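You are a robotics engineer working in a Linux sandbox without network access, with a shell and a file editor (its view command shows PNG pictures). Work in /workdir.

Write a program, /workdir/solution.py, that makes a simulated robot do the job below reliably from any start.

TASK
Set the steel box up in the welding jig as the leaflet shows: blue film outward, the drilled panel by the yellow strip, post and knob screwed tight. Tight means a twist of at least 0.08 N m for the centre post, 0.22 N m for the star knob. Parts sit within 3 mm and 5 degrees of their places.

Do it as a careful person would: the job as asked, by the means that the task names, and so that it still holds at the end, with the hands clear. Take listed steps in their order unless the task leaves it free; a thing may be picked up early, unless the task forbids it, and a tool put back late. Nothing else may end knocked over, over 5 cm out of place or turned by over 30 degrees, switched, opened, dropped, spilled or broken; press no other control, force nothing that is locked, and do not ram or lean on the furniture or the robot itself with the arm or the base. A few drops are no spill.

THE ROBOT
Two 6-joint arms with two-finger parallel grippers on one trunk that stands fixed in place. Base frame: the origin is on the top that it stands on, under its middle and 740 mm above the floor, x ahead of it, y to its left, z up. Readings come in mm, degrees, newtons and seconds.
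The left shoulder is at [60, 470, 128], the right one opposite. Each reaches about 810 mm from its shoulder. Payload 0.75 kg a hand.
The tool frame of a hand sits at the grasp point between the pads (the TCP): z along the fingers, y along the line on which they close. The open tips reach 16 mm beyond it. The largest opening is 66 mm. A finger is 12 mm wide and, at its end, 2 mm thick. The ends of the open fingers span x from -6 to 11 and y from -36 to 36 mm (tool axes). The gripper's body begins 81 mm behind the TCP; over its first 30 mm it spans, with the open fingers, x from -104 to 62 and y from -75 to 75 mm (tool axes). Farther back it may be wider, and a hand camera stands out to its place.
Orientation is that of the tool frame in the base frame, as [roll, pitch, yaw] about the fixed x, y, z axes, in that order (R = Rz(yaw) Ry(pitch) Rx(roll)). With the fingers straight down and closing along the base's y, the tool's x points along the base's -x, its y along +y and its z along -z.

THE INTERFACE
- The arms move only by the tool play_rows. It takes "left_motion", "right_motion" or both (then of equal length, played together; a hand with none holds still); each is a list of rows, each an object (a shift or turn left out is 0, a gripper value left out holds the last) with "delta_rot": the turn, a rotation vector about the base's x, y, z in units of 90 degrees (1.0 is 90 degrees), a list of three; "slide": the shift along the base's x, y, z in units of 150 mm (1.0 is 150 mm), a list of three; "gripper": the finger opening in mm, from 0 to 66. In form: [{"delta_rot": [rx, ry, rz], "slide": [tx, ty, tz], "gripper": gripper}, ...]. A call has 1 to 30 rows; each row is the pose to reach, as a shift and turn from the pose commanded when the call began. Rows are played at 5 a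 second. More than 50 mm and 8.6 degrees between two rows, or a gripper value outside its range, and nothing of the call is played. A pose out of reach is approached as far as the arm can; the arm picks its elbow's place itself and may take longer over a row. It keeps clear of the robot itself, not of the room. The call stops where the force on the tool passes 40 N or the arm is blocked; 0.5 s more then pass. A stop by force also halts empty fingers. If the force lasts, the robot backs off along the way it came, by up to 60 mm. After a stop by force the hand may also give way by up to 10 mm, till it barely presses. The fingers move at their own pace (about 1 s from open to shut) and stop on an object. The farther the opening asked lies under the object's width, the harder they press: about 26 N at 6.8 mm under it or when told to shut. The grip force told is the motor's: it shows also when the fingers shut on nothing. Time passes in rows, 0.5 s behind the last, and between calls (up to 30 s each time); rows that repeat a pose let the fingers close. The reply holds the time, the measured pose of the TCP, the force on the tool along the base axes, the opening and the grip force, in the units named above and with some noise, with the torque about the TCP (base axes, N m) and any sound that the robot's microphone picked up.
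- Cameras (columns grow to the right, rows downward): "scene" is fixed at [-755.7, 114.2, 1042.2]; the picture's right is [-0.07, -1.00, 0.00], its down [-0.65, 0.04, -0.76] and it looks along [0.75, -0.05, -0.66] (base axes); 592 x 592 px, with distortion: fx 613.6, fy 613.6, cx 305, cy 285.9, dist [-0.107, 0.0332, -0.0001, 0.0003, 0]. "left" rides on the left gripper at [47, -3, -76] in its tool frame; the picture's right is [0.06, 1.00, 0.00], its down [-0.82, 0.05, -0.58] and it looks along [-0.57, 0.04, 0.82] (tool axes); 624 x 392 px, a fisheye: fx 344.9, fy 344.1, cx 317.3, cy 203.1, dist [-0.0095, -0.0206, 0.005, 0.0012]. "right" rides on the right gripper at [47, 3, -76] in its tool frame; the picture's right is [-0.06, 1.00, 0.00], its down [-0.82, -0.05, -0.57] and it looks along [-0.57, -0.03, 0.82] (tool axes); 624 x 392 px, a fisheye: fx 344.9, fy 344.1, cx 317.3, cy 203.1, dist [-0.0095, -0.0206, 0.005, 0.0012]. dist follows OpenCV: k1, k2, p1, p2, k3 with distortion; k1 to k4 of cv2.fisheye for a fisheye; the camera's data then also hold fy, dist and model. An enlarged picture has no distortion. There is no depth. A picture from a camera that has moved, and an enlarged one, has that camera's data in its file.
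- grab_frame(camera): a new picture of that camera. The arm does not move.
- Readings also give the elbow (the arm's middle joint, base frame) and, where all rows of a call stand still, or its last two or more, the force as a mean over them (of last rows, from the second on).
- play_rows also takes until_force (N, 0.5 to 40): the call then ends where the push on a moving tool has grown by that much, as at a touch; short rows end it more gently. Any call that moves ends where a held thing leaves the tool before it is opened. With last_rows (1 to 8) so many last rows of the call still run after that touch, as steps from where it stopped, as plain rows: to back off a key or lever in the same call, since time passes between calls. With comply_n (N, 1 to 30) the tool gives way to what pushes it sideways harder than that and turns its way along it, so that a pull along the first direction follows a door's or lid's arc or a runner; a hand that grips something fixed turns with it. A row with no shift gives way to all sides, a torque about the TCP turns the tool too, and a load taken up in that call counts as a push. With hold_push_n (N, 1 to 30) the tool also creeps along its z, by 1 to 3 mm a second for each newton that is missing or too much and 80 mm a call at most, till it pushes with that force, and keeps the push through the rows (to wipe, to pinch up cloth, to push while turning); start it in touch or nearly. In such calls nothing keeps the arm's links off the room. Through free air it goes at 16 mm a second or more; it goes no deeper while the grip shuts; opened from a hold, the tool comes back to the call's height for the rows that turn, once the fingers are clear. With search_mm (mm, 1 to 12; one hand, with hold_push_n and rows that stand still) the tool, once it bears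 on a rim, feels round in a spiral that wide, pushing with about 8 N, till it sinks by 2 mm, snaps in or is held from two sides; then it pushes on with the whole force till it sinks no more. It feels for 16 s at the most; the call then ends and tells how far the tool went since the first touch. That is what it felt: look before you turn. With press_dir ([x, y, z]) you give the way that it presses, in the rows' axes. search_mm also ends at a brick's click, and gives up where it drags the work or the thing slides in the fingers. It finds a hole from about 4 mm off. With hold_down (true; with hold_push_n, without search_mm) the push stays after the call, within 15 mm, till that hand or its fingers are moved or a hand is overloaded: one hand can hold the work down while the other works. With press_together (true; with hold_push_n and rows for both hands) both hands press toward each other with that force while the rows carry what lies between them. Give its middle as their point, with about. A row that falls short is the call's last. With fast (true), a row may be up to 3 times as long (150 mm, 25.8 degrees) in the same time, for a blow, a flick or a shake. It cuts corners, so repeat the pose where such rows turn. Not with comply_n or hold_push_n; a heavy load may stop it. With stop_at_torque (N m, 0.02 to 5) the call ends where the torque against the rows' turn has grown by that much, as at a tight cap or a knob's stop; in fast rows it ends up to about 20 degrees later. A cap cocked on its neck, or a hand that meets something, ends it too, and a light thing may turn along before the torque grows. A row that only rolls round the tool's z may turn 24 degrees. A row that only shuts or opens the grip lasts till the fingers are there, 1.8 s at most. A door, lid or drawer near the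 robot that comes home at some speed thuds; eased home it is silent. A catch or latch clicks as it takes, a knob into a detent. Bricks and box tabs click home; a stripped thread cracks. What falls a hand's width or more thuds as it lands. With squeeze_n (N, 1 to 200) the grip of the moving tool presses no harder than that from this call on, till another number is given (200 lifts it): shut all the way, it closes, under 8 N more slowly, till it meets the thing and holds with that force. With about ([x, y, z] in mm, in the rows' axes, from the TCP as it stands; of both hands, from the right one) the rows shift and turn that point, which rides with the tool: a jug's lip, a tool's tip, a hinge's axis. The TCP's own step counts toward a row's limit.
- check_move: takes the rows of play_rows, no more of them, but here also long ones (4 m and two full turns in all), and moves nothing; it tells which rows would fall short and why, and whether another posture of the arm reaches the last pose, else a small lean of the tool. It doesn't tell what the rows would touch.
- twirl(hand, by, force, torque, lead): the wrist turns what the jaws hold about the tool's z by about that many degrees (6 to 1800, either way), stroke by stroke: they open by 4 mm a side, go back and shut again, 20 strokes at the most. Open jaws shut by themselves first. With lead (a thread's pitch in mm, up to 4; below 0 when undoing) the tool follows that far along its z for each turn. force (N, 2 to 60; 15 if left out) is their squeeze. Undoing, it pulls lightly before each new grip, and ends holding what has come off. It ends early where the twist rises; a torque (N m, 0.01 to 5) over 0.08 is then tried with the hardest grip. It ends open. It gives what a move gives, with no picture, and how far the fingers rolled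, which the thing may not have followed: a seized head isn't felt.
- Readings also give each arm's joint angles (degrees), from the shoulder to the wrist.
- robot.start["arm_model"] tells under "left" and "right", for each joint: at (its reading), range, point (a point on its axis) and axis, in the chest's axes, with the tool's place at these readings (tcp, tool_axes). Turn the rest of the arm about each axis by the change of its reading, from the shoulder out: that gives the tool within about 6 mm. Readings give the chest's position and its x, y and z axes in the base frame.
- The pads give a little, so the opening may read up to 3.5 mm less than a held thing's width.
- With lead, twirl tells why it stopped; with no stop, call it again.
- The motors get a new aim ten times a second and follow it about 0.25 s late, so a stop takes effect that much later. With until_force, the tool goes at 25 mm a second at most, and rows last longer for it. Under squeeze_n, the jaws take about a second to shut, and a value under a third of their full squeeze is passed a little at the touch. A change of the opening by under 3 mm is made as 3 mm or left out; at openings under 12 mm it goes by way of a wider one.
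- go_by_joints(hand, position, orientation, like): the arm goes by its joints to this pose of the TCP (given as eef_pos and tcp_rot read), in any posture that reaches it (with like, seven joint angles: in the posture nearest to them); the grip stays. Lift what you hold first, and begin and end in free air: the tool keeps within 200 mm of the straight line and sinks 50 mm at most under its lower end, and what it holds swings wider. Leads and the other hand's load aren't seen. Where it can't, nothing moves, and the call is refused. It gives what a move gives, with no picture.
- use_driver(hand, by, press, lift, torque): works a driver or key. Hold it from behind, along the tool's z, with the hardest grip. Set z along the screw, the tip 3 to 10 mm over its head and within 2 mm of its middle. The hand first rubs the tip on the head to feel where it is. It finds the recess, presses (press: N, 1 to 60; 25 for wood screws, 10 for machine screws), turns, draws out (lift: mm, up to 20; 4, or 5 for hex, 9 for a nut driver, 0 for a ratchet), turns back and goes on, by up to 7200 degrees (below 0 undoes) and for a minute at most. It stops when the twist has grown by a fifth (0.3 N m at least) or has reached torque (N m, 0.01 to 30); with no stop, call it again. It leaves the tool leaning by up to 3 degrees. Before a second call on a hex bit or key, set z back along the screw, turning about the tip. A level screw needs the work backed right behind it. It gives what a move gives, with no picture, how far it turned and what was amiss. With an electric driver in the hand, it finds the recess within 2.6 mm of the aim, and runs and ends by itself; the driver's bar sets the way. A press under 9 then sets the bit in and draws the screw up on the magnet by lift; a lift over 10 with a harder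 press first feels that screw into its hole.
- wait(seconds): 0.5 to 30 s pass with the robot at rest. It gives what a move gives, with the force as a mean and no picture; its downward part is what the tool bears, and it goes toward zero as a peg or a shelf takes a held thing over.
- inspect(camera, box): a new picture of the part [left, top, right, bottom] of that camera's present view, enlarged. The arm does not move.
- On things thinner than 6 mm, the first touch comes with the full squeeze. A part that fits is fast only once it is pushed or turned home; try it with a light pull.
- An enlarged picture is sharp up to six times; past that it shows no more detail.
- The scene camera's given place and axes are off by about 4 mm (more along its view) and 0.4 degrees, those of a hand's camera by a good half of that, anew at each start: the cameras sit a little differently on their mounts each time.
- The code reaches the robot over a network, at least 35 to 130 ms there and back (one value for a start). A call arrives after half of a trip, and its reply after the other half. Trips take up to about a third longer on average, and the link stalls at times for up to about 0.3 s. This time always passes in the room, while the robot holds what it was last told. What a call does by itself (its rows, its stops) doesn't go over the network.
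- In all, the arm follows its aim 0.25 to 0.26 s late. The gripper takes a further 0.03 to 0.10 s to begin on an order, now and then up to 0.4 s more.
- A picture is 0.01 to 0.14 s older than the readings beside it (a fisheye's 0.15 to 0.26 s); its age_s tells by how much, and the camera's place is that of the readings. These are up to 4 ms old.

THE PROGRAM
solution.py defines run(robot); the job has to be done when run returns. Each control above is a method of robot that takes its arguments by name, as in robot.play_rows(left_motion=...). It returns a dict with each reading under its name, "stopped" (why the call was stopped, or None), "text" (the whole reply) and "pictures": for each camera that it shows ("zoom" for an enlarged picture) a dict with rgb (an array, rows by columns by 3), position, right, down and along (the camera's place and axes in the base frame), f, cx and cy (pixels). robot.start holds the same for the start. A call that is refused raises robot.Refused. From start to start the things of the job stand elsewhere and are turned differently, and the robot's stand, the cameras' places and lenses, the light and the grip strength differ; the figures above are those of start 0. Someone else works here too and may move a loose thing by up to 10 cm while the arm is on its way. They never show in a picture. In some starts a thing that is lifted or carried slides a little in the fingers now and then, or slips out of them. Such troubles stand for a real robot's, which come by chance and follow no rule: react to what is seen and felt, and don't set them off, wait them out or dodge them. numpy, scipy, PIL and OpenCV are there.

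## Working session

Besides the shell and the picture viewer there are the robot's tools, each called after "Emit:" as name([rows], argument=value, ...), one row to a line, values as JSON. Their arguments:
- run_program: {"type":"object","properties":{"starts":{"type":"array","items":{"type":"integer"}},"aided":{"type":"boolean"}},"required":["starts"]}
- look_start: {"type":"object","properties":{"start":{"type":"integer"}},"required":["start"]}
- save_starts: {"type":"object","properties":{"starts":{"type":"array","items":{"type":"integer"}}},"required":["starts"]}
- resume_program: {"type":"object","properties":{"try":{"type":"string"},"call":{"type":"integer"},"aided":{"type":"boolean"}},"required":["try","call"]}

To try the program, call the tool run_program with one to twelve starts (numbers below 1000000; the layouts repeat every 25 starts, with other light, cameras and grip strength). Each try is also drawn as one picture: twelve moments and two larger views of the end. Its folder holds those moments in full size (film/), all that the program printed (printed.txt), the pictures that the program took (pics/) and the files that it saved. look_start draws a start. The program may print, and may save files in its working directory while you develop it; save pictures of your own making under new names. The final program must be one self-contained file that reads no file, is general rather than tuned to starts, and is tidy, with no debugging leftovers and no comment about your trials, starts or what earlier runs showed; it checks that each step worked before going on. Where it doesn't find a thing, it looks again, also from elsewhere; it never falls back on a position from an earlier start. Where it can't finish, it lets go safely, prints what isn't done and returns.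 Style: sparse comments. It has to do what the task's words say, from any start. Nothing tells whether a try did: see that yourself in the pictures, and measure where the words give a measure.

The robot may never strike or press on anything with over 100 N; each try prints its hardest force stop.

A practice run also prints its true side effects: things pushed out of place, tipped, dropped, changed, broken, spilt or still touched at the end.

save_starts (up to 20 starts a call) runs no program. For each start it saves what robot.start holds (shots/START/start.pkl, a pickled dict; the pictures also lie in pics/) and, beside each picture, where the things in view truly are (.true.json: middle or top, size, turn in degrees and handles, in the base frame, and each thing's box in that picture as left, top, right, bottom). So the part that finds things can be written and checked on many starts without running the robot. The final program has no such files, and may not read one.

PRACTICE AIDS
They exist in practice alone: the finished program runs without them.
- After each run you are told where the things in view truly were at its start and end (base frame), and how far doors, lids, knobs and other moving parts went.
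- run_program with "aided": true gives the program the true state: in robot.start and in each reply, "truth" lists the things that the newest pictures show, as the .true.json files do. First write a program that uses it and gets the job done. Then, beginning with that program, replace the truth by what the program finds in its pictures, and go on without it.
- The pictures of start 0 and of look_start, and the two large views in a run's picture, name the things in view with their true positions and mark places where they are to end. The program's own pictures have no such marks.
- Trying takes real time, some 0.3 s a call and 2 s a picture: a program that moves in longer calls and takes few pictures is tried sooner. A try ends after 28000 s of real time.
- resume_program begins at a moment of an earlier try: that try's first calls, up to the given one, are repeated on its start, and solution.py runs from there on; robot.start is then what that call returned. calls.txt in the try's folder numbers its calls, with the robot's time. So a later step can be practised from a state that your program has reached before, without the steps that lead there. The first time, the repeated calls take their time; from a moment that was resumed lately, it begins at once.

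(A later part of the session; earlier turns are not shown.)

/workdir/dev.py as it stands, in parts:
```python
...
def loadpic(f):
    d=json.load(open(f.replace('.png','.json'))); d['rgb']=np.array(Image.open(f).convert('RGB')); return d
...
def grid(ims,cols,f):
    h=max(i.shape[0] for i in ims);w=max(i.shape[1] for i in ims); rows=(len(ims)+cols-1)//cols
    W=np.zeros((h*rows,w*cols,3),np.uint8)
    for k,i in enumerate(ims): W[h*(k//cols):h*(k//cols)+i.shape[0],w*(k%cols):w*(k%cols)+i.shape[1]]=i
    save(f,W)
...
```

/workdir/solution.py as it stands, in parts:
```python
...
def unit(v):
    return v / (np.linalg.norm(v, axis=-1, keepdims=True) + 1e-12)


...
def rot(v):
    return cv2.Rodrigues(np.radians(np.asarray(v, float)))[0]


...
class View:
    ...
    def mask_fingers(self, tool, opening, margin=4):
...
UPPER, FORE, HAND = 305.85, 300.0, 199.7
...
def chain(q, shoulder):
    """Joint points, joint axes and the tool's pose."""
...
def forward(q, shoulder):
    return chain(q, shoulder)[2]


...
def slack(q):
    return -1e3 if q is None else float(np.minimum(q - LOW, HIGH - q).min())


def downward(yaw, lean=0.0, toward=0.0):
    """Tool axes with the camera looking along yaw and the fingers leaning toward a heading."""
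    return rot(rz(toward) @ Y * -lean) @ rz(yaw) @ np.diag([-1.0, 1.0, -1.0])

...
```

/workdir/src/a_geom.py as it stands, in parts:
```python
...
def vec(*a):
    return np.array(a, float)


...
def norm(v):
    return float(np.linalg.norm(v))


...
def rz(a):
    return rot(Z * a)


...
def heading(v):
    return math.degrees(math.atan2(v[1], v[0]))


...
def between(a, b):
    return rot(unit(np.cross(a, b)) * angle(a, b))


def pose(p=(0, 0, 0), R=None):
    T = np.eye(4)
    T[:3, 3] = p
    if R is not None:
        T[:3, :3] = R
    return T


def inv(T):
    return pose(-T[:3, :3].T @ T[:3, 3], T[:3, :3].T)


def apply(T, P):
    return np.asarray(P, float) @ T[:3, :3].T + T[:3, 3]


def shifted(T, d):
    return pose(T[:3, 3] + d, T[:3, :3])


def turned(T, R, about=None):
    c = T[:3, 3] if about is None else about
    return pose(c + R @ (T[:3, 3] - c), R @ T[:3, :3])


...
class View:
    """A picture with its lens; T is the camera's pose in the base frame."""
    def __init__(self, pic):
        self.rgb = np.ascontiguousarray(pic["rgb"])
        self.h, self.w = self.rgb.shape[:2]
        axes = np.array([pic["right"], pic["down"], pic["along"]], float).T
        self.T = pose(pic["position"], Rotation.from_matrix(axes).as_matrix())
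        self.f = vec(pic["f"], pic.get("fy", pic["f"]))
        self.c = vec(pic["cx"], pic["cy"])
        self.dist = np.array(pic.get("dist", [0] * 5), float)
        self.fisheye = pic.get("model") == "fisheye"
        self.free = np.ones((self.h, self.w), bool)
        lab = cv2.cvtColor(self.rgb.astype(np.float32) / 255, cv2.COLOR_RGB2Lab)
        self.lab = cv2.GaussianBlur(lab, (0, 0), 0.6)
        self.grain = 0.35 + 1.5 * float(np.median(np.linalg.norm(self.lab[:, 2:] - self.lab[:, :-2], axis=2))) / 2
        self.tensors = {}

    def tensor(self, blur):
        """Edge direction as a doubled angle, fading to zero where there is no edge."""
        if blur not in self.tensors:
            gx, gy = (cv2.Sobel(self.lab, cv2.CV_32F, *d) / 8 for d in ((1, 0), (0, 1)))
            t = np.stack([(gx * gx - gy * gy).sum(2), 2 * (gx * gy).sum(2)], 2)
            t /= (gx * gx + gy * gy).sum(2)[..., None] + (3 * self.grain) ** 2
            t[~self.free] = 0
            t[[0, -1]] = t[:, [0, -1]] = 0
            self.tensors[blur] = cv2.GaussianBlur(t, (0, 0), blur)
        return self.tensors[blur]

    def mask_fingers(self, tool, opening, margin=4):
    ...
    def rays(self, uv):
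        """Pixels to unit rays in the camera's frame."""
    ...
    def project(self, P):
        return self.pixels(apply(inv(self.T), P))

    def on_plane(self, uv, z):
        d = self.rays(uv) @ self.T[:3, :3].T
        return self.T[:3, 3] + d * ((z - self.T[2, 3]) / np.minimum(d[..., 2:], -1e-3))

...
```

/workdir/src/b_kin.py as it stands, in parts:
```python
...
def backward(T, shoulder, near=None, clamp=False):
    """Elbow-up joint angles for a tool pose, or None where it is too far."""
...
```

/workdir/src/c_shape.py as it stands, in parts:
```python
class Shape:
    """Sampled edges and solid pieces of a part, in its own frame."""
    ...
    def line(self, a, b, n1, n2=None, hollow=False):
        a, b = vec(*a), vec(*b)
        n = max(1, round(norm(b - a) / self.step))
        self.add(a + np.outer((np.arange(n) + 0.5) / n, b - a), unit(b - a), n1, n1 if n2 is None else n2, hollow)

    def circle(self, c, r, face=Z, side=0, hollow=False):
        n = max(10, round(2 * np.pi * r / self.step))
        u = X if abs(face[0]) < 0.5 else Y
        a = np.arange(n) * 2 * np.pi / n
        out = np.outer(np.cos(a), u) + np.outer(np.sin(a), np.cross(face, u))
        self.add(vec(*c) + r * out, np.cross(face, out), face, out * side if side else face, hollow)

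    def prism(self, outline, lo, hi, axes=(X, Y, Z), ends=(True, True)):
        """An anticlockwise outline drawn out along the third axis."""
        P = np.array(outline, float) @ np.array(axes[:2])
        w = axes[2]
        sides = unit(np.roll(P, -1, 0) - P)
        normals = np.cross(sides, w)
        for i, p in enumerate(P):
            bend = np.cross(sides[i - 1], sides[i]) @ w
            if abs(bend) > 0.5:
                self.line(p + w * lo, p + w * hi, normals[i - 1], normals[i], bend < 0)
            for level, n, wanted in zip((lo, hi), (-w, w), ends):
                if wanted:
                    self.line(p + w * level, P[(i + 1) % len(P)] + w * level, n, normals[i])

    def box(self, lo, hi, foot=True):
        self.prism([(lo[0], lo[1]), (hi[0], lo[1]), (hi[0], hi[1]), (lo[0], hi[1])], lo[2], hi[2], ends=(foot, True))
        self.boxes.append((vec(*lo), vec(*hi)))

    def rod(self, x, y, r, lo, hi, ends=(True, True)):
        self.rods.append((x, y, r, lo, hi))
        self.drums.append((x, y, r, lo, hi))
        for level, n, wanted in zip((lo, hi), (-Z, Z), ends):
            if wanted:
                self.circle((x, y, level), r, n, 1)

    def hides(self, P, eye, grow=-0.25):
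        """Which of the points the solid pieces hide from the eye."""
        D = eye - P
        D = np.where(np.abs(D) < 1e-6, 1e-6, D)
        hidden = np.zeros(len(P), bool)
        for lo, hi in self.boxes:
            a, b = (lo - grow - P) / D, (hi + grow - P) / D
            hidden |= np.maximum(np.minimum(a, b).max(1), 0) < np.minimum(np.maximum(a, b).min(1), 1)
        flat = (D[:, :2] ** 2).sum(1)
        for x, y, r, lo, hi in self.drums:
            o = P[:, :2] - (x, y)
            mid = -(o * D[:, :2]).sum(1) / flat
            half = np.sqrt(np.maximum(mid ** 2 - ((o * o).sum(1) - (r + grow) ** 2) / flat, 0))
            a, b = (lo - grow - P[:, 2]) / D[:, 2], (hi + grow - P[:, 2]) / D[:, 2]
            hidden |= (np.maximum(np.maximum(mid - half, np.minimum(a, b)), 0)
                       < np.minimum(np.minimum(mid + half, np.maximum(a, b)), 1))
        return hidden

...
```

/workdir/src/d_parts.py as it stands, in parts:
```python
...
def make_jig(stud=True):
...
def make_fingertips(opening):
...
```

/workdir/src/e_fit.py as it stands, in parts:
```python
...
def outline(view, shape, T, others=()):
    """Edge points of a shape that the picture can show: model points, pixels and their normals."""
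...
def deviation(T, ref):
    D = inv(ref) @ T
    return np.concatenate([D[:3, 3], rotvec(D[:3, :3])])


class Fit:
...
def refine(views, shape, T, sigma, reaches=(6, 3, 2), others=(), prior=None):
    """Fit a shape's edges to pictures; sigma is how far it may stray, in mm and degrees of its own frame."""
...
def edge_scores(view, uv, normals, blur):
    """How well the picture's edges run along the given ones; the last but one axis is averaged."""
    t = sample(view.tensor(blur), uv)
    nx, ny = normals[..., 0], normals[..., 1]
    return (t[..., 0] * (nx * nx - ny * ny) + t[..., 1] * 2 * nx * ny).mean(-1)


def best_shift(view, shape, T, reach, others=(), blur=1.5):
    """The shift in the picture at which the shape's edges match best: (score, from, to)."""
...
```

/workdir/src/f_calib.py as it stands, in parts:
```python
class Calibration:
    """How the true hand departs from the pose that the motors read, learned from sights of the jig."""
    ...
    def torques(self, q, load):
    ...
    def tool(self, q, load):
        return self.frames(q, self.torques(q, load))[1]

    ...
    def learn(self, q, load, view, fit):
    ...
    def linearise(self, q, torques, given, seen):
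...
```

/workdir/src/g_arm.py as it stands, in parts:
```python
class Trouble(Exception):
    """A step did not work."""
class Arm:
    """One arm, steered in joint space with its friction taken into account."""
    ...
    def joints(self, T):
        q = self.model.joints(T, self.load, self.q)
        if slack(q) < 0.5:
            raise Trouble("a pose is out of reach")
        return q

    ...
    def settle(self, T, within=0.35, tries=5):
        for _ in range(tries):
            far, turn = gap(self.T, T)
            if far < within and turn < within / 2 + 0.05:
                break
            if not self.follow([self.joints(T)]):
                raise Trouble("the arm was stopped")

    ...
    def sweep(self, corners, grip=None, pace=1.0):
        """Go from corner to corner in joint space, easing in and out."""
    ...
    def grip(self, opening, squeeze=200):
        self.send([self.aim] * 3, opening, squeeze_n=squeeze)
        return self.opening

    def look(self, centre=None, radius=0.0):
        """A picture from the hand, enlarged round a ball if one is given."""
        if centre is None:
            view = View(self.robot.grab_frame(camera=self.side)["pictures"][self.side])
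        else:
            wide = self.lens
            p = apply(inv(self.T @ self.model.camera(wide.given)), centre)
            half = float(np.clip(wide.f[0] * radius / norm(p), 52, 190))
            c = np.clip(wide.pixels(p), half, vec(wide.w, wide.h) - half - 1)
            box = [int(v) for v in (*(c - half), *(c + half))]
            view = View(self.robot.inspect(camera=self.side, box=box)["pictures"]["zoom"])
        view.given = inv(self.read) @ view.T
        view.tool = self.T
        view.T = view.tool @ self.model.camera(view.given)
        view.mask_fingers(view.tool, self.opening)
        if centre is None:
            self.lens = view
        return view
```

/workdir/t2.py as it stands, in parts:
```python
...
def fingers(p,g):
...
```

```bash
cd /workdir; python3 - <<'E'
s=open('src/a_geom.py').read()
s=s.replace('''        self.tensors = {}

    def tensor(''','''        self.tensors = {}
        self.table = None

    def tint(self):
        """Log brightness, redness and blueness of each pixel, against the table's."""
        L = np.log(cv2.GaussianBlur(self.rgb.astype(np.float32), (0, 0), 0.7) + 8)
        F = np.stack([L[..., 1], L[..., 0] - L[..., 1], L[..., 2] - L[..., 1]])
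        if self.table is None:
            brown = self.free & (F[1] > 0.05) & (F[1] < 0.35) & (F[2] < -0.03) & (F[2] > -0.3)
            self.table = np.median(F[:, brown if brown.sum() > 500 else self.free], 1)
        return F - self.table[:, None, None]

    def tensor(''',1)
open('src/a_geom.py','w').write(s)
s=open('src/e_fit.py').read()
s+='''

def search(view, shape, T, reach, yaws=(0,), others=()):
    """For each turn about the vertical, the best level shift within reach: (score, pose), best first."""
    scale = view.f[0] / norm(T[:3, 3] - view.T[:3, 3])
    blur = min((1.2, 1.8, 2.7, 4, 6), key=lambda b: abs(b - reach * scale / 14))
    steps = np.arange(-reach, reach + 0.01, blur / scale)
    shifts = np.stack(np.meshgrid(steps, steps), -1).reshape(-1, 2)
    found = []
    for yaw in yaws:
        U = turned(T, rz(yaw))
        P, uv, normals = outline(view, shape, U, others)
        if len(P) >= 12:
            thin = slice(None, None, 1 + len(P) // 200)
            W = apply(U, P[thin])
            slope = np.stack([view.project(W + e) - uv[thin] for e in (X, Y)])
            scores = edge_scores(view, uv[thin] + np.tensordot(shifts, slope, 1), normals[thin], blur)
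            k = int(scores.argmax())
            found.append((float(scores[k]), shifted(U, vec(*shifts[k], 0))))
    return sorted(found, key=lambda f: -f[0])


def swing(view, T, start, end):
    """The pose turned about the camera, so that one pixel goes to another."""
    a, b = view.rays(np.array([start, end])) @ view.T[:3, :3].T
    return turned(T, between(a, b), view.T[:3, 3])


def best(fits):
    return max(fits, key=lambda f: f.share * min(1.0, f.count / 25), default=Fit(np.eye(4)))
'''
open('src/e_fit.py','w').write(s)
E
cat > src/h_find.py <<'E'


COLOURS = {
    "yellow": lambda l, r, b: (l > 0.35) & (r < 0.03) & (b < -0.42),
    "red": lambda l, r, b: r > 0.5,
    "ochre": lambda l, r, b: (l > -0.5) & (l < 0.6) & (r > 0.01) & (r < 0.3) & (b < -0.32),
    "tan": lambda l, r, b: (l > 0.15) & (r > -0.04) & (r < 0.15) & (b < -0.08) & (b > -0.32),
    "blue": lambda l, r, b: (r < -0.25) & (b > 0.26),
    "white": lambda l, r, b: (l > 0.42) & (r < -0.07) & (b > 0.03),
    "black": lambda l, r, b: (l < -0.35) & (r < -0.06) & (r > -0.25) & (b > 0.05),
    "grey": lambda l, r, b: (r < -0.07) & (r > -0.22) & (b > 0.07),
}
LEVEL = (20, 20, 2, 0.3, 0.3, 10)
LOOSE = (10, 10, 10, 3, 3, 3)


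def blobs(view, colour, level, least):
    """Patches of a colour that cover at least so many mm2, as their points on a level; largest first."""
    mask = COLOURS[colour](*view.tint()) & view.free
    _, labels, stats, _ = cv2.connectedComponentsWithStats(mask.astype(np.uint8))
    found = []
    for k in np.flatnonzero(stats[1:, 4] >= 12) + 1:
        P = view.on_plane(np.argwhere(labels == k)[:, ::-1], level)
        D = view.T[:3, 3] - P
        area = float((np.linalg.norm(D, axis=1) ** 3 / D[:, 2]).sum() / view.f[0] ** 2)
        if area > least and np.linalg.norm(D, axis=1).max() < 2500:
            found.append((area, P))
    return sorted(found, key=lambda f: -f[0])


def long_axis(P):
    return np.linalg.eigh(np.cov(P[:, :2].T))[1][:, 1]


def find_jig(view, jig):
    """The jig in a picture from afar, by its yellow strip."""
    tries = []
    for _, P in [b for b in blobs(view, "yellow", PLATE, 300) if norm(b[1].mean(0)) < 900][:3]:
        for flip in (0, 180):
            R = rz(heading(long_axis(P)) + flip)
            for along in (-60, 0, 60):
                T = pose(P.mean(0) * (1, 1, 0) + R @ vec(along, 96, 0), R)
                tries += search(view, jig, T, 35, (-4, -2, 0, 2, 4))[:1]
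    tries.sort(key=lambda t: -t[0])
    return best(refine([view], jig, T, (20, 20, 6, 0.4, 0.4, 5), (4, 3, 2)) for _, T in tries[:4])


def find_fingertips(view, opening):
    """How far the fingertips lie from where the camera's given place puts them."""
    tips = make_fingertips(opening)
    view.free[:] = True
    fits = []
    for depth in (-4, 0, 4):
        T = view.tool @ pose(Z * depth)
        _, start, end = best_shift(view, tips, T, 16 * view.f[0] / 345)
        T = pose(swing(view, T, start, end)[:3, 3], T[:3, :3])
        fits.append(refine([view], tips, T, (5, 5, 5, 0.01, 0.01, 0.01), (6, 4, 3, 2)))
    return best(fits)
E
cat > t3.py <<'E'
from dev import *
import time
jig=make_jig(); ims=[]
for s in range(20):
    st=pickle.load(open(f'shots/{s}/start.pkl','rb')); v=View(st['pictures']['scene']); t=time.time()
    f=find_jig(v,jig); print(s,f.T[:3,3],round(heading(f.T[:3,0]),1),round(f.share,2),f.count,round(time.time()-t,2))
for s in (1,2,5,7):
    L=pickle.load(open(f'runs/005_start{s}/log.pkl','rb'))
    for e in L:
        if e['kind']=='shot' and e['tag'] in('gz66','gz35','gz20'):
            v=View(e['pic']); v.tool=e['T']; f=find_fingertips(v,e['r']['left_opening']); print(s,e['tag'],deviation(f.T,e['T'])[:3],round(f.share,2))
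E
python3 t3.py
```

```text
0 [310.86 252.39  10.63] -135.0 0.95 1040 0.24
1 [311.15 310.71   4.51] -135.2 0.95 1048 0.26
2 [314.87 253.63   2.24] -134.6 0.93 1018 0.23
3 [273.75 217.48   9.64] -135.0 0.83 915 0.26
4 [309.91 255.78  13.64] -134.8 0.93 1023 0.29
5 [313.21 257.93   5.6 ] -135.0 0.63 698 0.36
6 [239.41 186.1   -0.04] -134.9 0.89 985 0.22
7 [320.87 254.8    6.57] -134.8 0.94 1036 0.23
8 [315.19 253.5   11.5 ] -135.1 0.83 914 0.26
9 [315.58 252.83   9.72] -135.2 0.94 1035 0.31
10 [308.61 255.01  -0.48] -135.2 0.9 997 0.23
11 [321.56 261.05   9.32] -134.8 0.93 1025 0.27
12 [318.9  244.9   15.25] -135.0 0.91 1004 0.23
13 [288.39 223.34   2.48] -134.6 0.92 1008 0.25
14 [309.62 249.7    1.95] -134.7 0.88 976 0.22
15 [314.94 258.59   3.68] -134.9 0.94 1037 0.25
16 [281.13 284.29   6.72] -135.2 0.92 1017 0.23
17 [317.65 254.19   7.76] -134.7 0.89 984 0.23
18 [316.9  251.72   2.52] -135.2 0.86 945 0.22
19 [315.17 253.13   4.4 ] -134.9 0.95 1040 0.22
1 gz66 [-1.02  2.    0.11] 0.83
1 gz35 [-0.91  1.69  0.42] 0.95
1 gz20 [-0.83  1.71  0.34] 0.95
2 gz66 [ 0.17  0.42 -2.68] 0.88
2 gz35 [ 0.25  0.44 -2.62] 1.0
2 gz20 [ 0.    0.5  -1.98] 1.0
5 gz66 [-0.98 -0.97 -0.56] 0.92
5 gz35 [-1.   -1.1  -0.23] 1.0
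5 gz20 [-1.02 -0.95 -0.03] 1.0
7 gz66 [-1.91  1.95  2.12] 0.97
7 gz35 [-2.06  1.81  2.55] 1.0
7 gz20 [-1.88  1.78  2.24] 1.0
```

```bash
cd /workdir; cat > t4.py <<'E'
from dev import *
O=pickle.load(open('jigobs2.pkl','rb')); sh=vec(60,470,128)
class V: pass
for s,obs in O.items():
    out=[]
    for sc in (1,1.005,1.01,1.015,1.02):
        c=Calibration(sh); T0=obs[0][1]; c.origin=pose(T0[:3,3]*(1,1,0),rz(heading(T0[:3,0])))
        obs=[o for o in obs if o[2]>0.8][:28]
        for e,T,share,n,info,C in obs:
            v=V(); v.T=C; v.given=inv(e['T'])@C; q=backward(e['T'],sh,e['q'])
            T=T.copy(); T[:3,3]=C[:3,3]+sc*(T[:3,3]-C[:3,3])
            if len(c.sights)<len(obs)-2: c.sights.append((q,c.torques(q,0),v.given,inv(C)@T,np.linalg.inv(2*np.linalg.inv(info)+c.FLOOR)))
            else: c.learn(q,0,v,Fit(T,1,1,info))
        M=[c.linearise(*g[:4])[0] for g in c.sights]
        out.append((sc,round(sum(m@g[4]@m for m,g in zip(M,c.sights))+((c.x/c.SPREAD)**2).sum(),1),c.x[24:27].round(1).tolist()))
    print(s,out)
E
python3 t4.py
```

```text
1 [(1, np.float64(110.7), [1.8, -0.3, 2.5]), (1.005, np.float64(91.9), [2.1, -0.4, 2.0]), (1.01, np.float64(126.8), [2.5, -0.4, 1.5]), (1.015, np.float64(216.3), [2.8, -0.4, 1.0]), (1.02, np.float64(369.8), [3.1, -0.4, 0.6])]
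2 [(1, np.float64(155.8), [-0.3, 0.5, 5.0]), (1.005, np.float64(131.9), [0.0, 0.5, 4.5]), (1.01, np.float64(164.6), [0.3, 0.5, 4.0]), (1.015, np.float64(253.6), [0.7, 0.5, 3.6]), (1.02, np.float64(415.2), [1.0, 0.5, 3.2])]
5 [(1, np.float64(108.7), [1.1, 0.5, 2.7]), (1.005, np.float64(95.6), [1.4, 0.5, 2.3]), (1.01, np.float64(118.1), [1.8, 0.5, 1.9]), (1.015, np.float64(175.9), [2.1, 0.5, 1.6]), (1.02, np.float64(270.5), [2.4, 0.5, 1.2])]
7 [(1, np.float64(128.0), [3.4, -0.9, 0.1]), (1.005, np.float64(128.5), [3.7, -1.0, -0.3]), (1.01, np.float64(160.6), [4.0, -1.0, -0.8]), (1.015, np.float64(223.8), [4.3, -1.0, -1.2]), (1.02, np.float64(318.4), [4.6, -1.0, -1.6])]
```

```bash
cd /workdir
cat > src/d_parts.py <<'E'


PLATE = 12.0
PINS = vec(97.4, 72.3)


def rectangle(x, y, centre=(0, 0)):
    return np.array([(-x, -y), (x, -y), (x, y), (-x, y)]) + centre


def make_jig(stud=True):
    s = Shape(3.0)
    s.box((-129.35, -104.1, 0), (129.35, 104.1, PLATE), foot=False)
    s.loop(rectangle(110.75, 7.3, (0, -96.5)), PLATE + 0.2)
    s.step = 1.8
    for a, b in ((1, 1), (1, -1), (-1, 1), (-1, -1)):
        s.rod(a * 119.5, b * 94.4, 4.9, PLATE, PLATE + 3.5)
        for x, y in ((a * 16, b * PINS[1]), (a * PINS[0], b * 16)):
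            s.rod(x, y, 4, PLATE, PLATE + 12.5, (True, False))
            s.circle((x, y, PLATE + 15.6), 2.53)
        foot = rectangle(6.8, 6.8, (a * 82.8, b * 57.75))
        s.prism(foot, PLATE, PLATE + 12, ends=(True, False))
        s.boxes.append((vec(*foot[0], PLATE), vec(*foot[2], PLATE + 14)))
        s.loop(rectangle(5.17, 5.17, (a * 83.8, b * 58.7)), PLATE + 17.9)
    if stud:
        s.circle((0, 0, PLATE + 11), 3)
    return s


def make_fingertips(opening):
    s = Shape()
    for k in (1, -1):
        y = k * opening / 2
        for s.step, a, b in ((0.7, (6.7, y, 16), (-2.4, y, 16)), (0.15, (7.2, y + k * 0.25, 16), (7.2, y + k, 16)),
                             (1.5, (-3.45, y + k * 0.15, 14.2), (-9.5, y + k * 1.8, -5.6))):
            s.line(a, b, -Z)
    return s
E
python3 - <<'E'
s=open('/workdir/src/c_shape.py').read()
s=s.replace('''    def prism(''','''    def loop(self, outline, level, axes=(X, Y, Z)):
        """A figure drawn on a face."""
        P = np.array(outline, float) @ np.array(axes[:2]) + axes[2] * level
        for a, b in zip(P, np.roll(P, -1, 0)):
            self.line(a, b, axes[2])

    def prism(''',1)
open('/workdir/src/c_shape.py','w').write(s)
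E
cat > src/i_world.py <<'E'


def loft(sections, step):
    """Points on the skin of a body given as rectangles (z, x0, x1, y0, y1), with its first end."""
    points = []
    for a, b in zip(sections, sections[1:]):
        for z, x0, x1, y0, y1 in np.linspace(a, b, 1 + math.ceil(abs(a[0] - b[0]) / step)):
            x, y = np.meshgrid(np.linspace(x0, x1, 1 + math.ceil((x1 - x0) / step)),
                               np.linspace(y0, y1, 1 + math.ceil((y1 - y0) / step)))
            skin = np.ones(x.shape, bool)
            skin[1:-1, 1:-1] = not points
            points.append(np.stack([x[skin], y[skin], 0 * x[skin] + z], 1))
    return np.vstack(points)


def with_radius(P, r):
    return np.hstack([P, np.full((len(P), 1), r)])


FINGER = np.vstack([loft([(16, -3, 7.2, 0, 2), (-2, -9, 13, 1.5, 10)], 4.5),
                    loft([(-7, -11, 15, 2, 12.5), (-38, -22, 26, 4, 27), (-66, -20, 22, 5, 27)], 9)])
PALM = np.vstack([loft([(-73, -27, 27, -78, 78), (-105, -30, 30, -78, 78)], 10),
                  loft([(-115, -30, 30, -30, 30), (-170, -35, 35, -35, 35)], 18),
                  loft([(-81, -104, -55, -24, 24), (-135, -104, -55, -24, 24)], 12),
                  loft([(-105, -45, -35, -15, 15), (-135, -45, -35, -15, 15)], 10),
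                  loft([(-71, 48, 55, -12, 9), (-83, 39, 63, -12, 9), (-98, 30, 52, -12, 9)], 7)])
NIMBLE = 5.0


def hand_points(opening):
    """Balls that make up the hand; the fingers may come nearer to things than the rest."""
    finger = FINGER + Y * opening / 2
    return np.vstack([with_radius(np.vstack([finger, finger * (1, -1, 1)]), -NIMBLE), with_radius(PALM, 0)])


class Thing:
    def __init__(self, kind, shape, T=None):
        self.kind, self.shape, self.T = kind, shape, T


class World:
    """What the arm has to keep clear of."""

    def __init__(self, arm):
        self.arm = arm
        self.things = []
        trunk, x, y = Shape(), *arm.shoulder[:2]
        trunk.drums += [(0, 0, 50, 0, 110), (0, 0, 28, 0, 1100)]
        foot = Shape()
        foot.drums += [(x, y, 105, 0, 25), (x, y, 62, 0, 150)]
        self.trunk, self.foot = Thing("trunk", trunk, np.eye(4)), Thing("foot", foot, np.eye(4))

    def obstacles(self, *skip):
        return Obstacles([t for t in self.things + [self.trunk] if t.T is not None and t not in skip], self.foot)

    def screens(self, *skip):
        return [(t.shape, t.T) for t in self.things + [self.trunk] if t.T is not None and t not in skip]


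class Obstacles:
    def __init__(self, things, foot):
        frames, halves, rounds = [], [], []
        for thing in things + [foot]:
            for T, half, is_round in thing.shape.solids():
                frames.append(thing.T @ T)
                halves.append(half)
                rounds.append(is_round)
        frames = np.array(frames)
        self.R, self.centre, self.half, self.round = frames[:, :3, :3], frames[:, :3, 3], np.array(halves), np.array(rounds)
        self.extent = (np.abs(self.R) @ self.half[..., None])[..., 0]
        self.foreign = np.arange(len(frames)) < len(frames) - len(foot.shape.drums)

    def distance(self, balls, table=True, among=True, limit=40.0):
        """The least gap between the balls and anything else, up to a limit."""
        P, r = balls[:, :3], balls[:, 3]
        least = min(limit, float((P[:, 2] - r).min())) if table else limit
        reach = self.extent + limit + r.max()
        near = ((self.centre - reach < P.max(0)) & (self.centre + reach > P.min(0))).all(1) & among
        for k in np.flatnonzero(near):
            close = (np.abs(P - self.centre[k]) < reach[k]).all(1)
            if close.any():
                Q = np.abs((P[close] - self.centre[k]) @ self.R[k])
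                if self.round[k]:
                    Q = np.stack([np.hypot(Q[:, 0], Q[:, 1]), 0 * Q[:, 0], Q[:, 2]], 1)
                Q -= self.half[k]
                d = np.linalg.norm(np.maximum(Q, 0), axis=1) + np.minimum(Q.max(1), 0)
                least = min(least, float((d - r[close]).min()))
        return least

    def around(self, T, balls, **options):
        return self.distance(np.hstack([apply(T, balls[:, :3]), balls[:, 3:]]), **options)

    def around_arm(self, q, shoulder):
        points = chain(q, shoulder)[0]
        links = [with_radius(np.linspace(points[1], points[2], 9)[2:], 42),
                 with_radius(np.linspace(points[2], points[3], 9), 48)]
        return self.distance(np.vstack(links), among=self.foreign)


def raised(T, height, shoulder):
    """The pose at least so high, drawn in where the arm is too short for it."""
    T = shifted(T, Z * max(0.0, height - T[2, 3]))
    w = T[:3, 3] - HAND * T[:3, 2] - shoulder
    room = math.sqrt(max(585 ** 2 - w[2] ** 2, 0))
    return shifted(T, -unit(w * (1, 1, 0)) * max(0.0, norm(w[:2]) - room))


def route(arm, obstacles, start, end, balls, margin=14.0):
    """Corners in joint space of a free way between two postures, or None."""
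    def clearance(q):
        return min(obstacles.around(arm.model.tool(q, arm.load), balls), obstacles.around_arm(q, arm.shoulder))

    def passable(a, b):
        n = math.ceil(max(np.abs(b - a) * (0.55, 0.55, 0.45, 0.25, 0.25, 0.15)))
        spans = [(s, 1 - s) for s in np.random.default_rng(0).permutation(np.linspace(0, 1, n + 2)[1:-1])]
        ends = [min(margin, clearance(q) - 1) for q in (a, b)]
        return all(clearance(a + (b - a) * s) >= min(margin, ends[0] + 3 * n * s, ends[1] + 3 * n * t) for s, t in spans)

    def over(q, height):
        return backward(raised(forward(q, arm.shoulder), height, arm.shoulder), arm.shoulder, q)

    def hub(q, height):
        middle = backward(pose(arm.shoulder * (1, 1, 0) + (320, 0, height), downward(0)), arm.shoulder)
        return vec(q[0], *middle[1:5], q[5])

    ways = [[]]
    for height in (130, 170, 210, 260, 330):
        a, b = over(start, height), over(end, height)
        ways += [[b], [a], [a, b]]
    for height in (210, 330):
        a, b = over(start, height), over(end, height)
        ways += [[a, hub(start, height), b], [a, hub(end, height), b], [a, hub(start, height), hub(end, height), b],
                 [hub(start, height), hub(end, height)]]
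    for way in ways:
        corners = [start] + way + [end]
        if all(slack(q) > 1 and (min(norm(q - start), norm(q - end)) < 0.01 or clearance(q) >= margin) for q in way):
            if all(passable(a, b) for a, b in zip(corners, corners[1:]) if norm(a - b) > 0.01):
                return corners[1:]
    return None
E
python3 - <<'E'
s=open('/workdir/src/c_shape.py').read()
s=s.replace('''    def hides(''','''    def solids(self):
        """Each solid piece's pose, half sizes and whether it is round."""
        return ([(pose((lo + hi) / 2), (hi - lo) / 2, False) for lo, hi in self.boxes]
                + [(pose((x, y, (lo + hi) / 2)), vec(r, r, (hi - lo) / 2), True) for x, y, r, lo, hi in self.drums])

    def hides(''',1)
open('/workdir/src/c_shape.py','w').write(s)
E
python3 - <<'E'
import sys; sys.path.insert(0,'/workdir')
from dev import *
print(len(FINGER),len(PALM))
fs=[f'/workdir/runs/006_start9/pics/00{k}_zoom.png' for k in (1,2,3,4,5,6)]+[f'/workdir/runs/006_start0/pics/00{k}_zoom.png' for k in (1,2,3,4,5,6)]
fs=[f for f in fs if os.path.exists(f)]
grid([cv2.resize(loadpic(f)['rgb'],None,fx=.7,fy=.7,interpolation=cv2.INTER_AREA) for f in fs],4,'/tmp/a.png')
E
```

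```text
212 626
```

View /tmp/a.png

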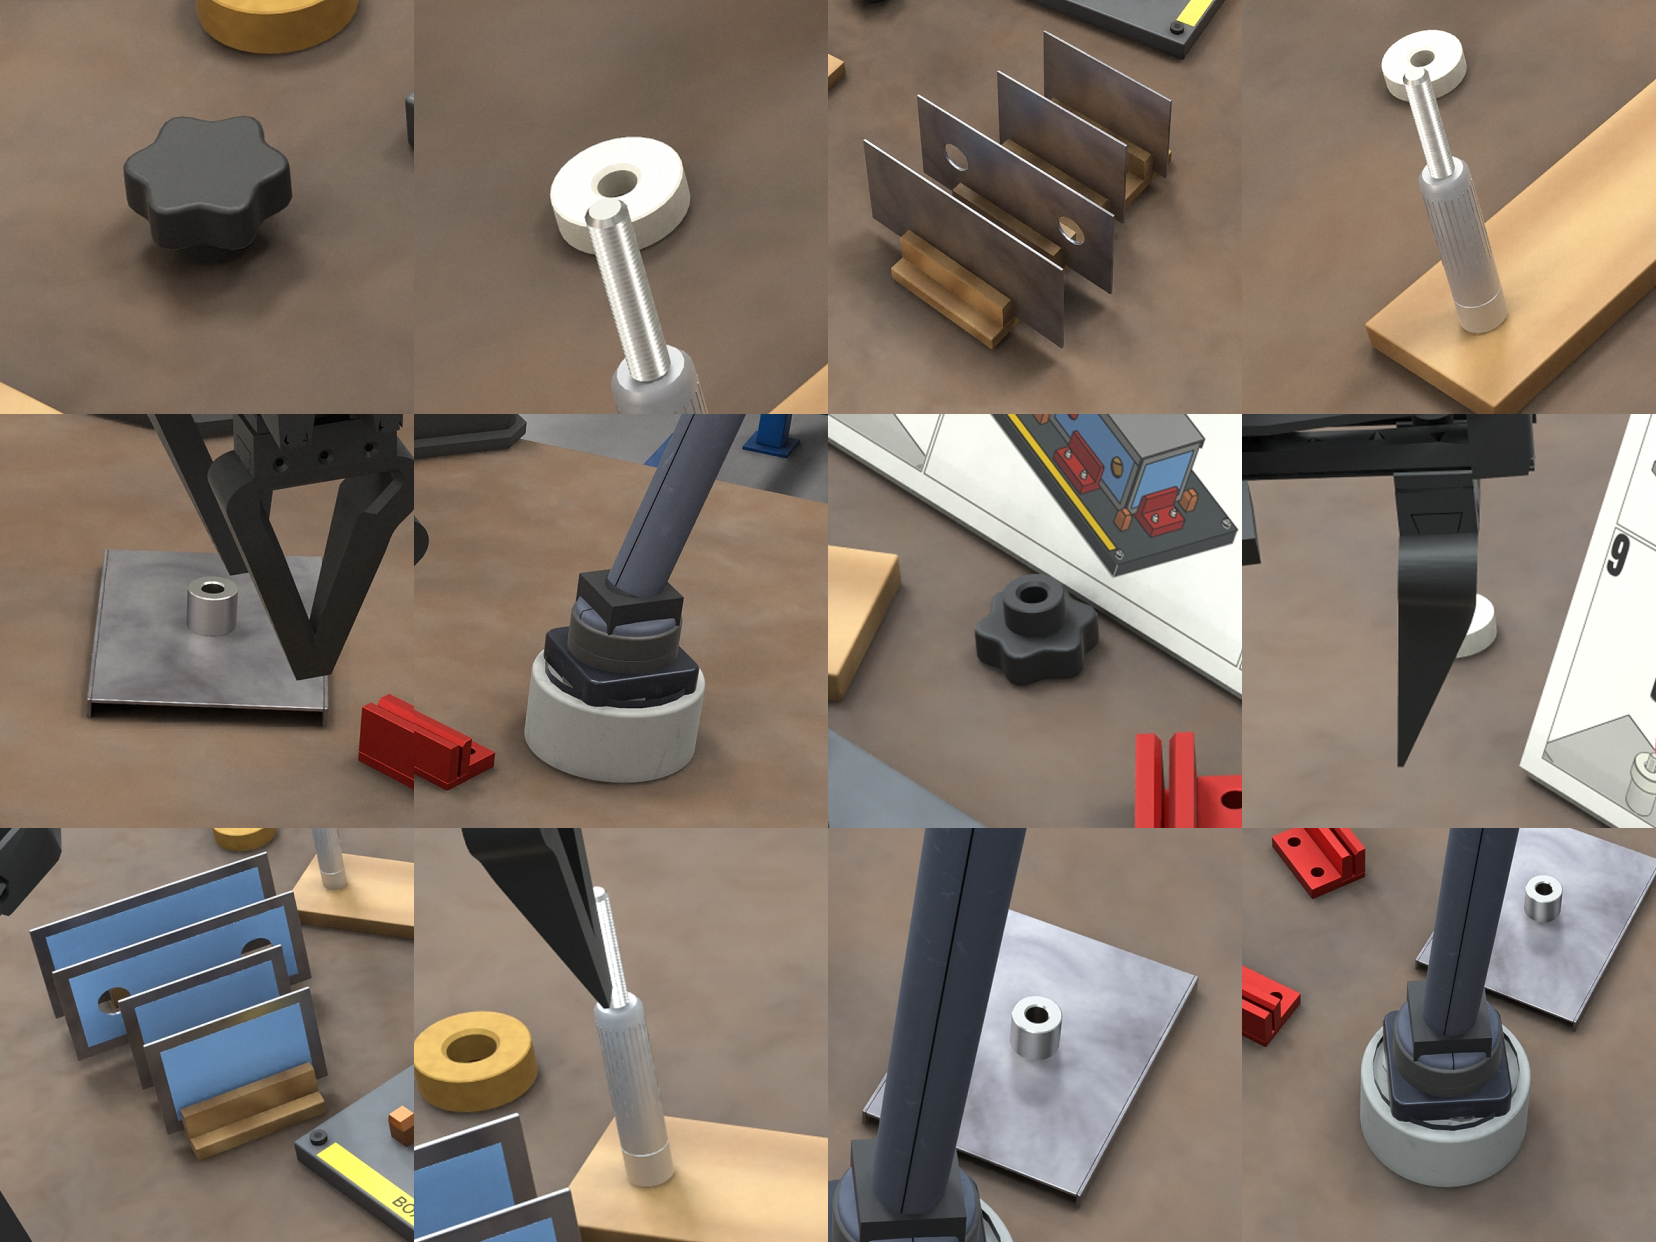

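```bash
cd /workdir; cat >> src/d_parts.py <<'E'


def make_block():
    s = Shape(2.0)
    s.prism([(-20.5, 0), (20.5, 0), (20.5, 10), (-2.5, 10), (-2.5, 28), (-9, 28), (-10.1, 24), (-10.1, 3.5),
             (-12.9, 3.5), (-12.9, 24), (-14, 28), (-20.5, 28)], -28, 28, (Y, Z, X))
    s.boxes += [(vec(-28, -20.5, 0), vec(28, 20.5, 10)), (vec(-28, -20.5, 0), vec(28, -12.9, 27)),
                (vec(-28, -10.1, 0), vec(28, -2.5, 27))]
    for x in (-16, 16):
        s.circle((x, 10, 10), 4.75)
    return s


def make_post():
    s = Shape(1.5)
    s.rod(0, 0, 8, 0, 68, (True, False))
    s.circle((0, 0, 70), 6.5)
    s.rod(0, 0, 4, 70, 115.5, (False, False))
    s.circle((0, 0, 116.5), 3)
    return s


def make_disc(outer, inner, height):
    s = Shape(1.2)
    s.rod(0, 0, outer, 0, height)
    s.circle((0, 0, height), inner)
    return s


def make_knob():
    s = Shape(1.2)
    a = np.radians(np.arange(0, 360, 5))
    s.prism((18 + 2 * np.cos(6 * a))[:, None] * np.stack([np.cos(a), np.sin(a)], 1), 11.5, 23.5)
    s.rod(0, 0, 10, 0, 11, (True, False))
    s.circle((0, 0, 0), 4.3, -Z)
    s.drums.append((0, 0, 15.8, 11.5, 23.5))
    for k in a[::12]:
        s.rod(15.5 * math.cos(k), 15.5 * math.sin(k), 4.4, 12, 23, (False, False))
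    return s


def make_cover():
    s = Shape(2.5)
    s.box((-77, -55.5, 6), (77, 55.5, 8))
    for y in (-55.5, 55.5):
        s.line((-77, y, 0), (77, y, 0), Y * np.sign(y))
    s.step = 1.0
    s.rod(0, 0, 12, 8, 30)
    s.circle((0, 0, 30), 5.5)
    return s


def make_panel(half, drilled=False):
    s = Shape(2.5)
    s.box((-half, -1, 0), (half, 1, 70))
    s.loop(rectangle(29, half - 6, (35, 0)), 1, (Z, X, Y))
    return s


def make_slab(x, y, height):
    s = Shape(3.0)
    s.box((-x, -y, 0), (x, y, height))
    return s
E
cat > src/j_job.py <<'E'


def aimed(point, distance, R, given):
    """The tool's pose with these axes at which a point shows clear of the fingers."""
    sight = R @ rot(Y * -15) @ Z
    return pose(point - distance * sight - R @ given[:3, 3], R)


class Cell:
    """The arm with its knowledge of the table."""

    HIGH = 305.0

    def __init__(self, robot):
        self.robot = robot
        self.arm = Arm(robot, "left")
        self.world = World(self.arm)
        self.jig = Thing("jig", make_jig())
        self.world.things.append(self.jig)
        self.held, self.in_hand = None, None

    def balls(self, opening=None):
        return hand_points(self.arm.opening if opening is None else opening)

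    def go(self, T, grip=None):
        arm = self.arm
        way = route(arm, self.world.obstacles(self.held), arm.q, arm.joints(T), self.balls(grip))
        if way is None:
            raise Trouble("no free way")
        arm.sweep(way, grip)

    def park_other_arm(self):
        other = Arm(self.robot, "right")
        if abs(other.q[0]) > 20:
            w = (other.read[:3, 3] - other.shoulder) * (1, 1, 0)
            q = backward(shifted(other.read, unit(w) * min(0, 380 - norm(w)) + Z * (330 - other.read[2, 3])),
                         other.shoulder)
            other.sweep([q, q * (0, 1, 1, 1, 1, 0)])

    def overhead(self, point, yaw, lean=0.0, toward=0.0):
        """Look at a point of the table from above everything; None where the arm cannot."""
        arm = self.arm
        R = downward(yaw, lean, toward)
        T = aimed(point, 0, R, arm.lens.given)
        sight = R @ rot(Y * -15) @ Z
        T = shifted(T, sight * (self.HIGH + 0.4 * lean - T[2, 3]) / sight[2])
        q = arm.model.joints(T, 0)
        if slack(q) < 3 or self.world.obstacles().around(T, self.balls()) < 35:
            return None
        self.go(T)
        return arm.look()

    def sight_jig(self, view, reach):
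        """Fit the jig in a picture and learn from it how the hand truly stands."""
        arm, jig = self.arm, self.jig
        others = self.world.screens(jig)
        starts = [jig.T]
        if reach > 6:
            tries = []
            for yaw in np.arange(-(reach // 12), reach // 12 + 1) * 2.0:
                T = turned(jig.T, rz(yaw))
                score, start, end = best_shift(view, jig.shape, T, reach, others, 2.7)
                tries.append((score, swing(view, T, start, end)))
            starts = [T for _, T in sorted(tries, key=lambda t: -t[0])[:2]]
        fit = best(refine([view], jig.shape, T, LOOSE, (6, 6, 4, 3, 2) if reach > 6 else (reach, 3, 2), others)
                   for T in starts)
        if fit.share < 0.68 or fit.count < 150:
            return None
        arm.model.learn(view.q, arm.load, view, fit)
        jig.T = arm.model.jig()
        return fit

    def get_bearings(self):
        arm = self.arm
        self.park_other_arm()
        arm.look()
        arm.sweep([arm.joints(raised(arm.T, self.HIGH, arm.shoulder))], 66)
        fit = find_jig(View(self.robot.grab_frame(camera="scene")["pictures"]["scene"]), self.jig.shape)
        self.jig.T = arm.model.origin = pose(fit.T[:3, 3] * (1, 1, 0), rz(heading(fit.T[:3, 0])))
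        centre = self.jig.T[:3, 3]
        out = heading(centre - arm.shoulder)
        views = []
        for k, (yaw, lean, toward) in enumerate(((0, 0, 0), (80, 0, 0), (160, 15, 0), (90, 20, 90), (0, 20, -60),
                                                 (-80, 15, 0), (-160, 0, 0), (-90, 20, -90), (0, 20, 0))):
            view = self.overhead(centre, out + yaw, lean, out + toward)
            if view is None:
                print('skip', k)
                continue
            if not views:
                arm.grip(35)
                close = arm.look(apply(arm.T, Z * 16), 40)
                tips = find_fingertips(close, arm.opening)
                arm.model.mount -= deviation(tips.T, close.tool)[:3]
                print('tips', tips.share, arm.model.mount)
                arm.grip(66)
                view = arm.look()
            views.append(view)
            fit = self.sight_jig(view, 60 if len(arm.model.sights) < 3 else 24)
            print('jig', k, fit and (round(fit.share, 2), fit.count, deviation(fit.T, self.jig.T).round(2)))
        return views
E
python3 - <<'E'
s=open('/workdir/src/g_arm.py').read()
s=s.replace('''        view.tool = self.T
''','''        view.q, view.tool = self.q, self.T
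''')
open('/workdir/src/g_arm.py','w').write(s)
E
cat > src/z_dev.py <<'E'


import pickle, time, traceback
LOG = []
np.set_printoptions(precision=2, suppress=True, linewidth=200)
_look, _note = Arm.look, Arm.note
TAG = ['']
def _look2(self, *a, **k):
    v = _look(self, *a, **k)
    LOG.append(dict(kind='view', tag=TAG[0], rgb=cv2.imencode('.png', v.rgb)[1], T=v.T, f=v.f, c=v.c, dist=v.dist, fisheye=v.fisheye, q=v.q, tool=v.tool,
                    given=v.given, opening=self.opening, t=self.reply['t'], load=self.load))
    return v
def _note2(self, r):
    _note(self, r)
    if self.side == 'left':
        LOG.append(dict(kind='move', tag=TAG[0], t=r['t'], q=self.q, goal=getattr(self, 'goal', None), way=getattr(self, 'way', None), bias=getattr(self, 'bias', None),
                        T=self.T, F=r.get('left_mean force', r['left_force']), M=r['left_moment'], opening=self.opening, grip=r['left_grip_force'], stopped=r['stopped'], text=r['text']))
Arm.look, Arm.note = _look2, _note2
def dump(**k):
    pickle.dump(dict(log=LOG, **k), open('log.pkl', 'wb'))
E
cat > build.py <<'E'
import sys,glob
fs=sorted(glob.glob('/workdir/src/[a-y]_*.py'))
if len(sys.argv)>1: fs+=['/workdir/src/z_dev.py']+[f for f in sys.argv[1:] if f!='dev']
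open('/workdir/solution.py','w').write(''.join(open(f).read() for f in fs))
compile(open('/workdir/solution.py').read(),'solution.py','exec')
E
cat >> dev.py <<'E'
def mkview(e):
    T=e['T']; v=View(dict(rgb=cv2.imdecode(e['rgb'],1),position=T[:3,3],right=T[:3,0],down=T[:3,1],along=T[:3,2],f=e['f'][0],fy=e['f'][1],cx=e['c'][0],cy=e['c'][1],dist=e['dist'],model='fisheye' if e['fisheye'] else ''))
    v.q,v.tool,v.given,v.opening,v.tag,v.t,v.e=e['q'],e['tool'],e['given'],e['opening'],e['tag'],e['t'],e; v.mask_fingers(v.tool,v.opening); return v
def loadlog(d): return pickle.load(open(f'/workdir/runs/{d}/log.pkl','rb'))
def views(L,tag=''): return [mkview(e) for e in L['log'] if e['kind']=='view' and e['tag'].startswith(tag)]
E
cat > exp_lib.py <<'E'

def truth_world(c, robot):
    TR = {}
    def collect(r):
        for t in r.get('truth', []): TR[(t['name'], tuple(np.round(np.array(t['centre']) / 10)))] = t
    collect(robot.start); collect(robot.grab_frame(camera='scene'))
    return TR, collect
def fill_world(c, TR):
    shapes = {'slotted block': make_block(), 'centre post': make_post(), 'purge ring': make_disc(21, 9, 14), 'thrust washer': make_disc(15, 5, 10), 'star knob': make_disc(21, 5, 28),
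              'top cover': make_cover(), 'short side panel': make_panel(50), 'long side panel': make_panel(75), 'drilled side panel': make_panel(75), 'panel rack': make_slab(90, 40, 28),
              'peg board': make_slab(100, 32, 12), 'leaflet': make_slab(210, 60, 265)}
    for t in TR.values():
        th = Thing(t['name'], shapes[t['name']], pose((*t['centre'][:2], t['foot_top_z'][0]), rz(t['yaw']))); th.t = t
        c.world.things.append(th)
E
cat > exp1.py <<'E'

def run(robot):
    c = Cell(robot); arm = c.arm; TR = {}
    try:
        TR, collect = truth_world(c, robot)
        TAG[0] = 'calib'; c.get_bearings()
        print(arm.model.x.round(2), c.jig.T[:3, 3])
        out = heading(c.jig.T[:3, 3] - arm.shoulder)
        TAG[0] = 'survey'
        for az, r, lean in ((15, 400, 0), (15, 600, 25), (-15, 620, 28), (-12, 430, 0), (-70, 330, 0), (-72, 520, 15), (-95, 330, 0), (-95, 170, -15)):
            v = c.overhead(arm.shoulder * (1, 1, 0) + rz(az) @ X * r, az, lean, az)
            if v is None: print('no survey', az, r); continue
            collect(robot.grab_frame(camera='left'))
            f = c.sight_jig(v, 6); print('sv', az, r, f and (round(f.share, 2), f.count, deviation(f.T, c.jig.T).round(2)))
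        fill_world(c, TR)
        seen = set()
        for th in sorted(c.world.things[1:], key=lambda t: heading(t.T[:3, 3] - arm.shoulder)):
            if th.kind in ('leaflet',) or (th.kind in seen and th.kind != 'slotted block'): continue
            seen.add(th.kind)
            p = vec(*th.t['centre']); az = heading(p - arm.shoulder); size = max(th.t['size']) * 0.62; n = 0
            for yaw, lean in ((0, 0), (100, 0), (0, 25), (180, 30), (0, 45), (-60, 25), (180, 45), (0, 55)):
                T = aimed(p, 135 + size * .7, downward(az + yaw, lean, az), arm.lens.given)
                q = arm.model.joints(T, 0); ob = c.world.obstacles()
                if slack(q) < 3 or ob.around(T, c.balls()) < 18 or ob.around_arm(q, arm.shoulder) < 15: continue
                try: c.go(T)
                except Trouble as e: print(th.kind, e); continue
                TAG[0] = 'close ' + th.kind + ' %d %d' % tuple(p[:2])
                arm.settle(T); arm.look(); arm.look(p, size * 1.15); n += 1
                if n == (1 if th.kind in ('slotted block', 'peg board', 'long side panel') else 3): break
            if not n: print('unseen', th.kind)
    except Exception: traceback.print_exc(file=__import__('sys').stdout)
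    dump(truth=list(TR.values()), x=arm.model.x, mount=arm.model.mount, jig=c.jig.T)
E
python3 build.py exp_lib.py exp1.py
```

```text
(no output)
```

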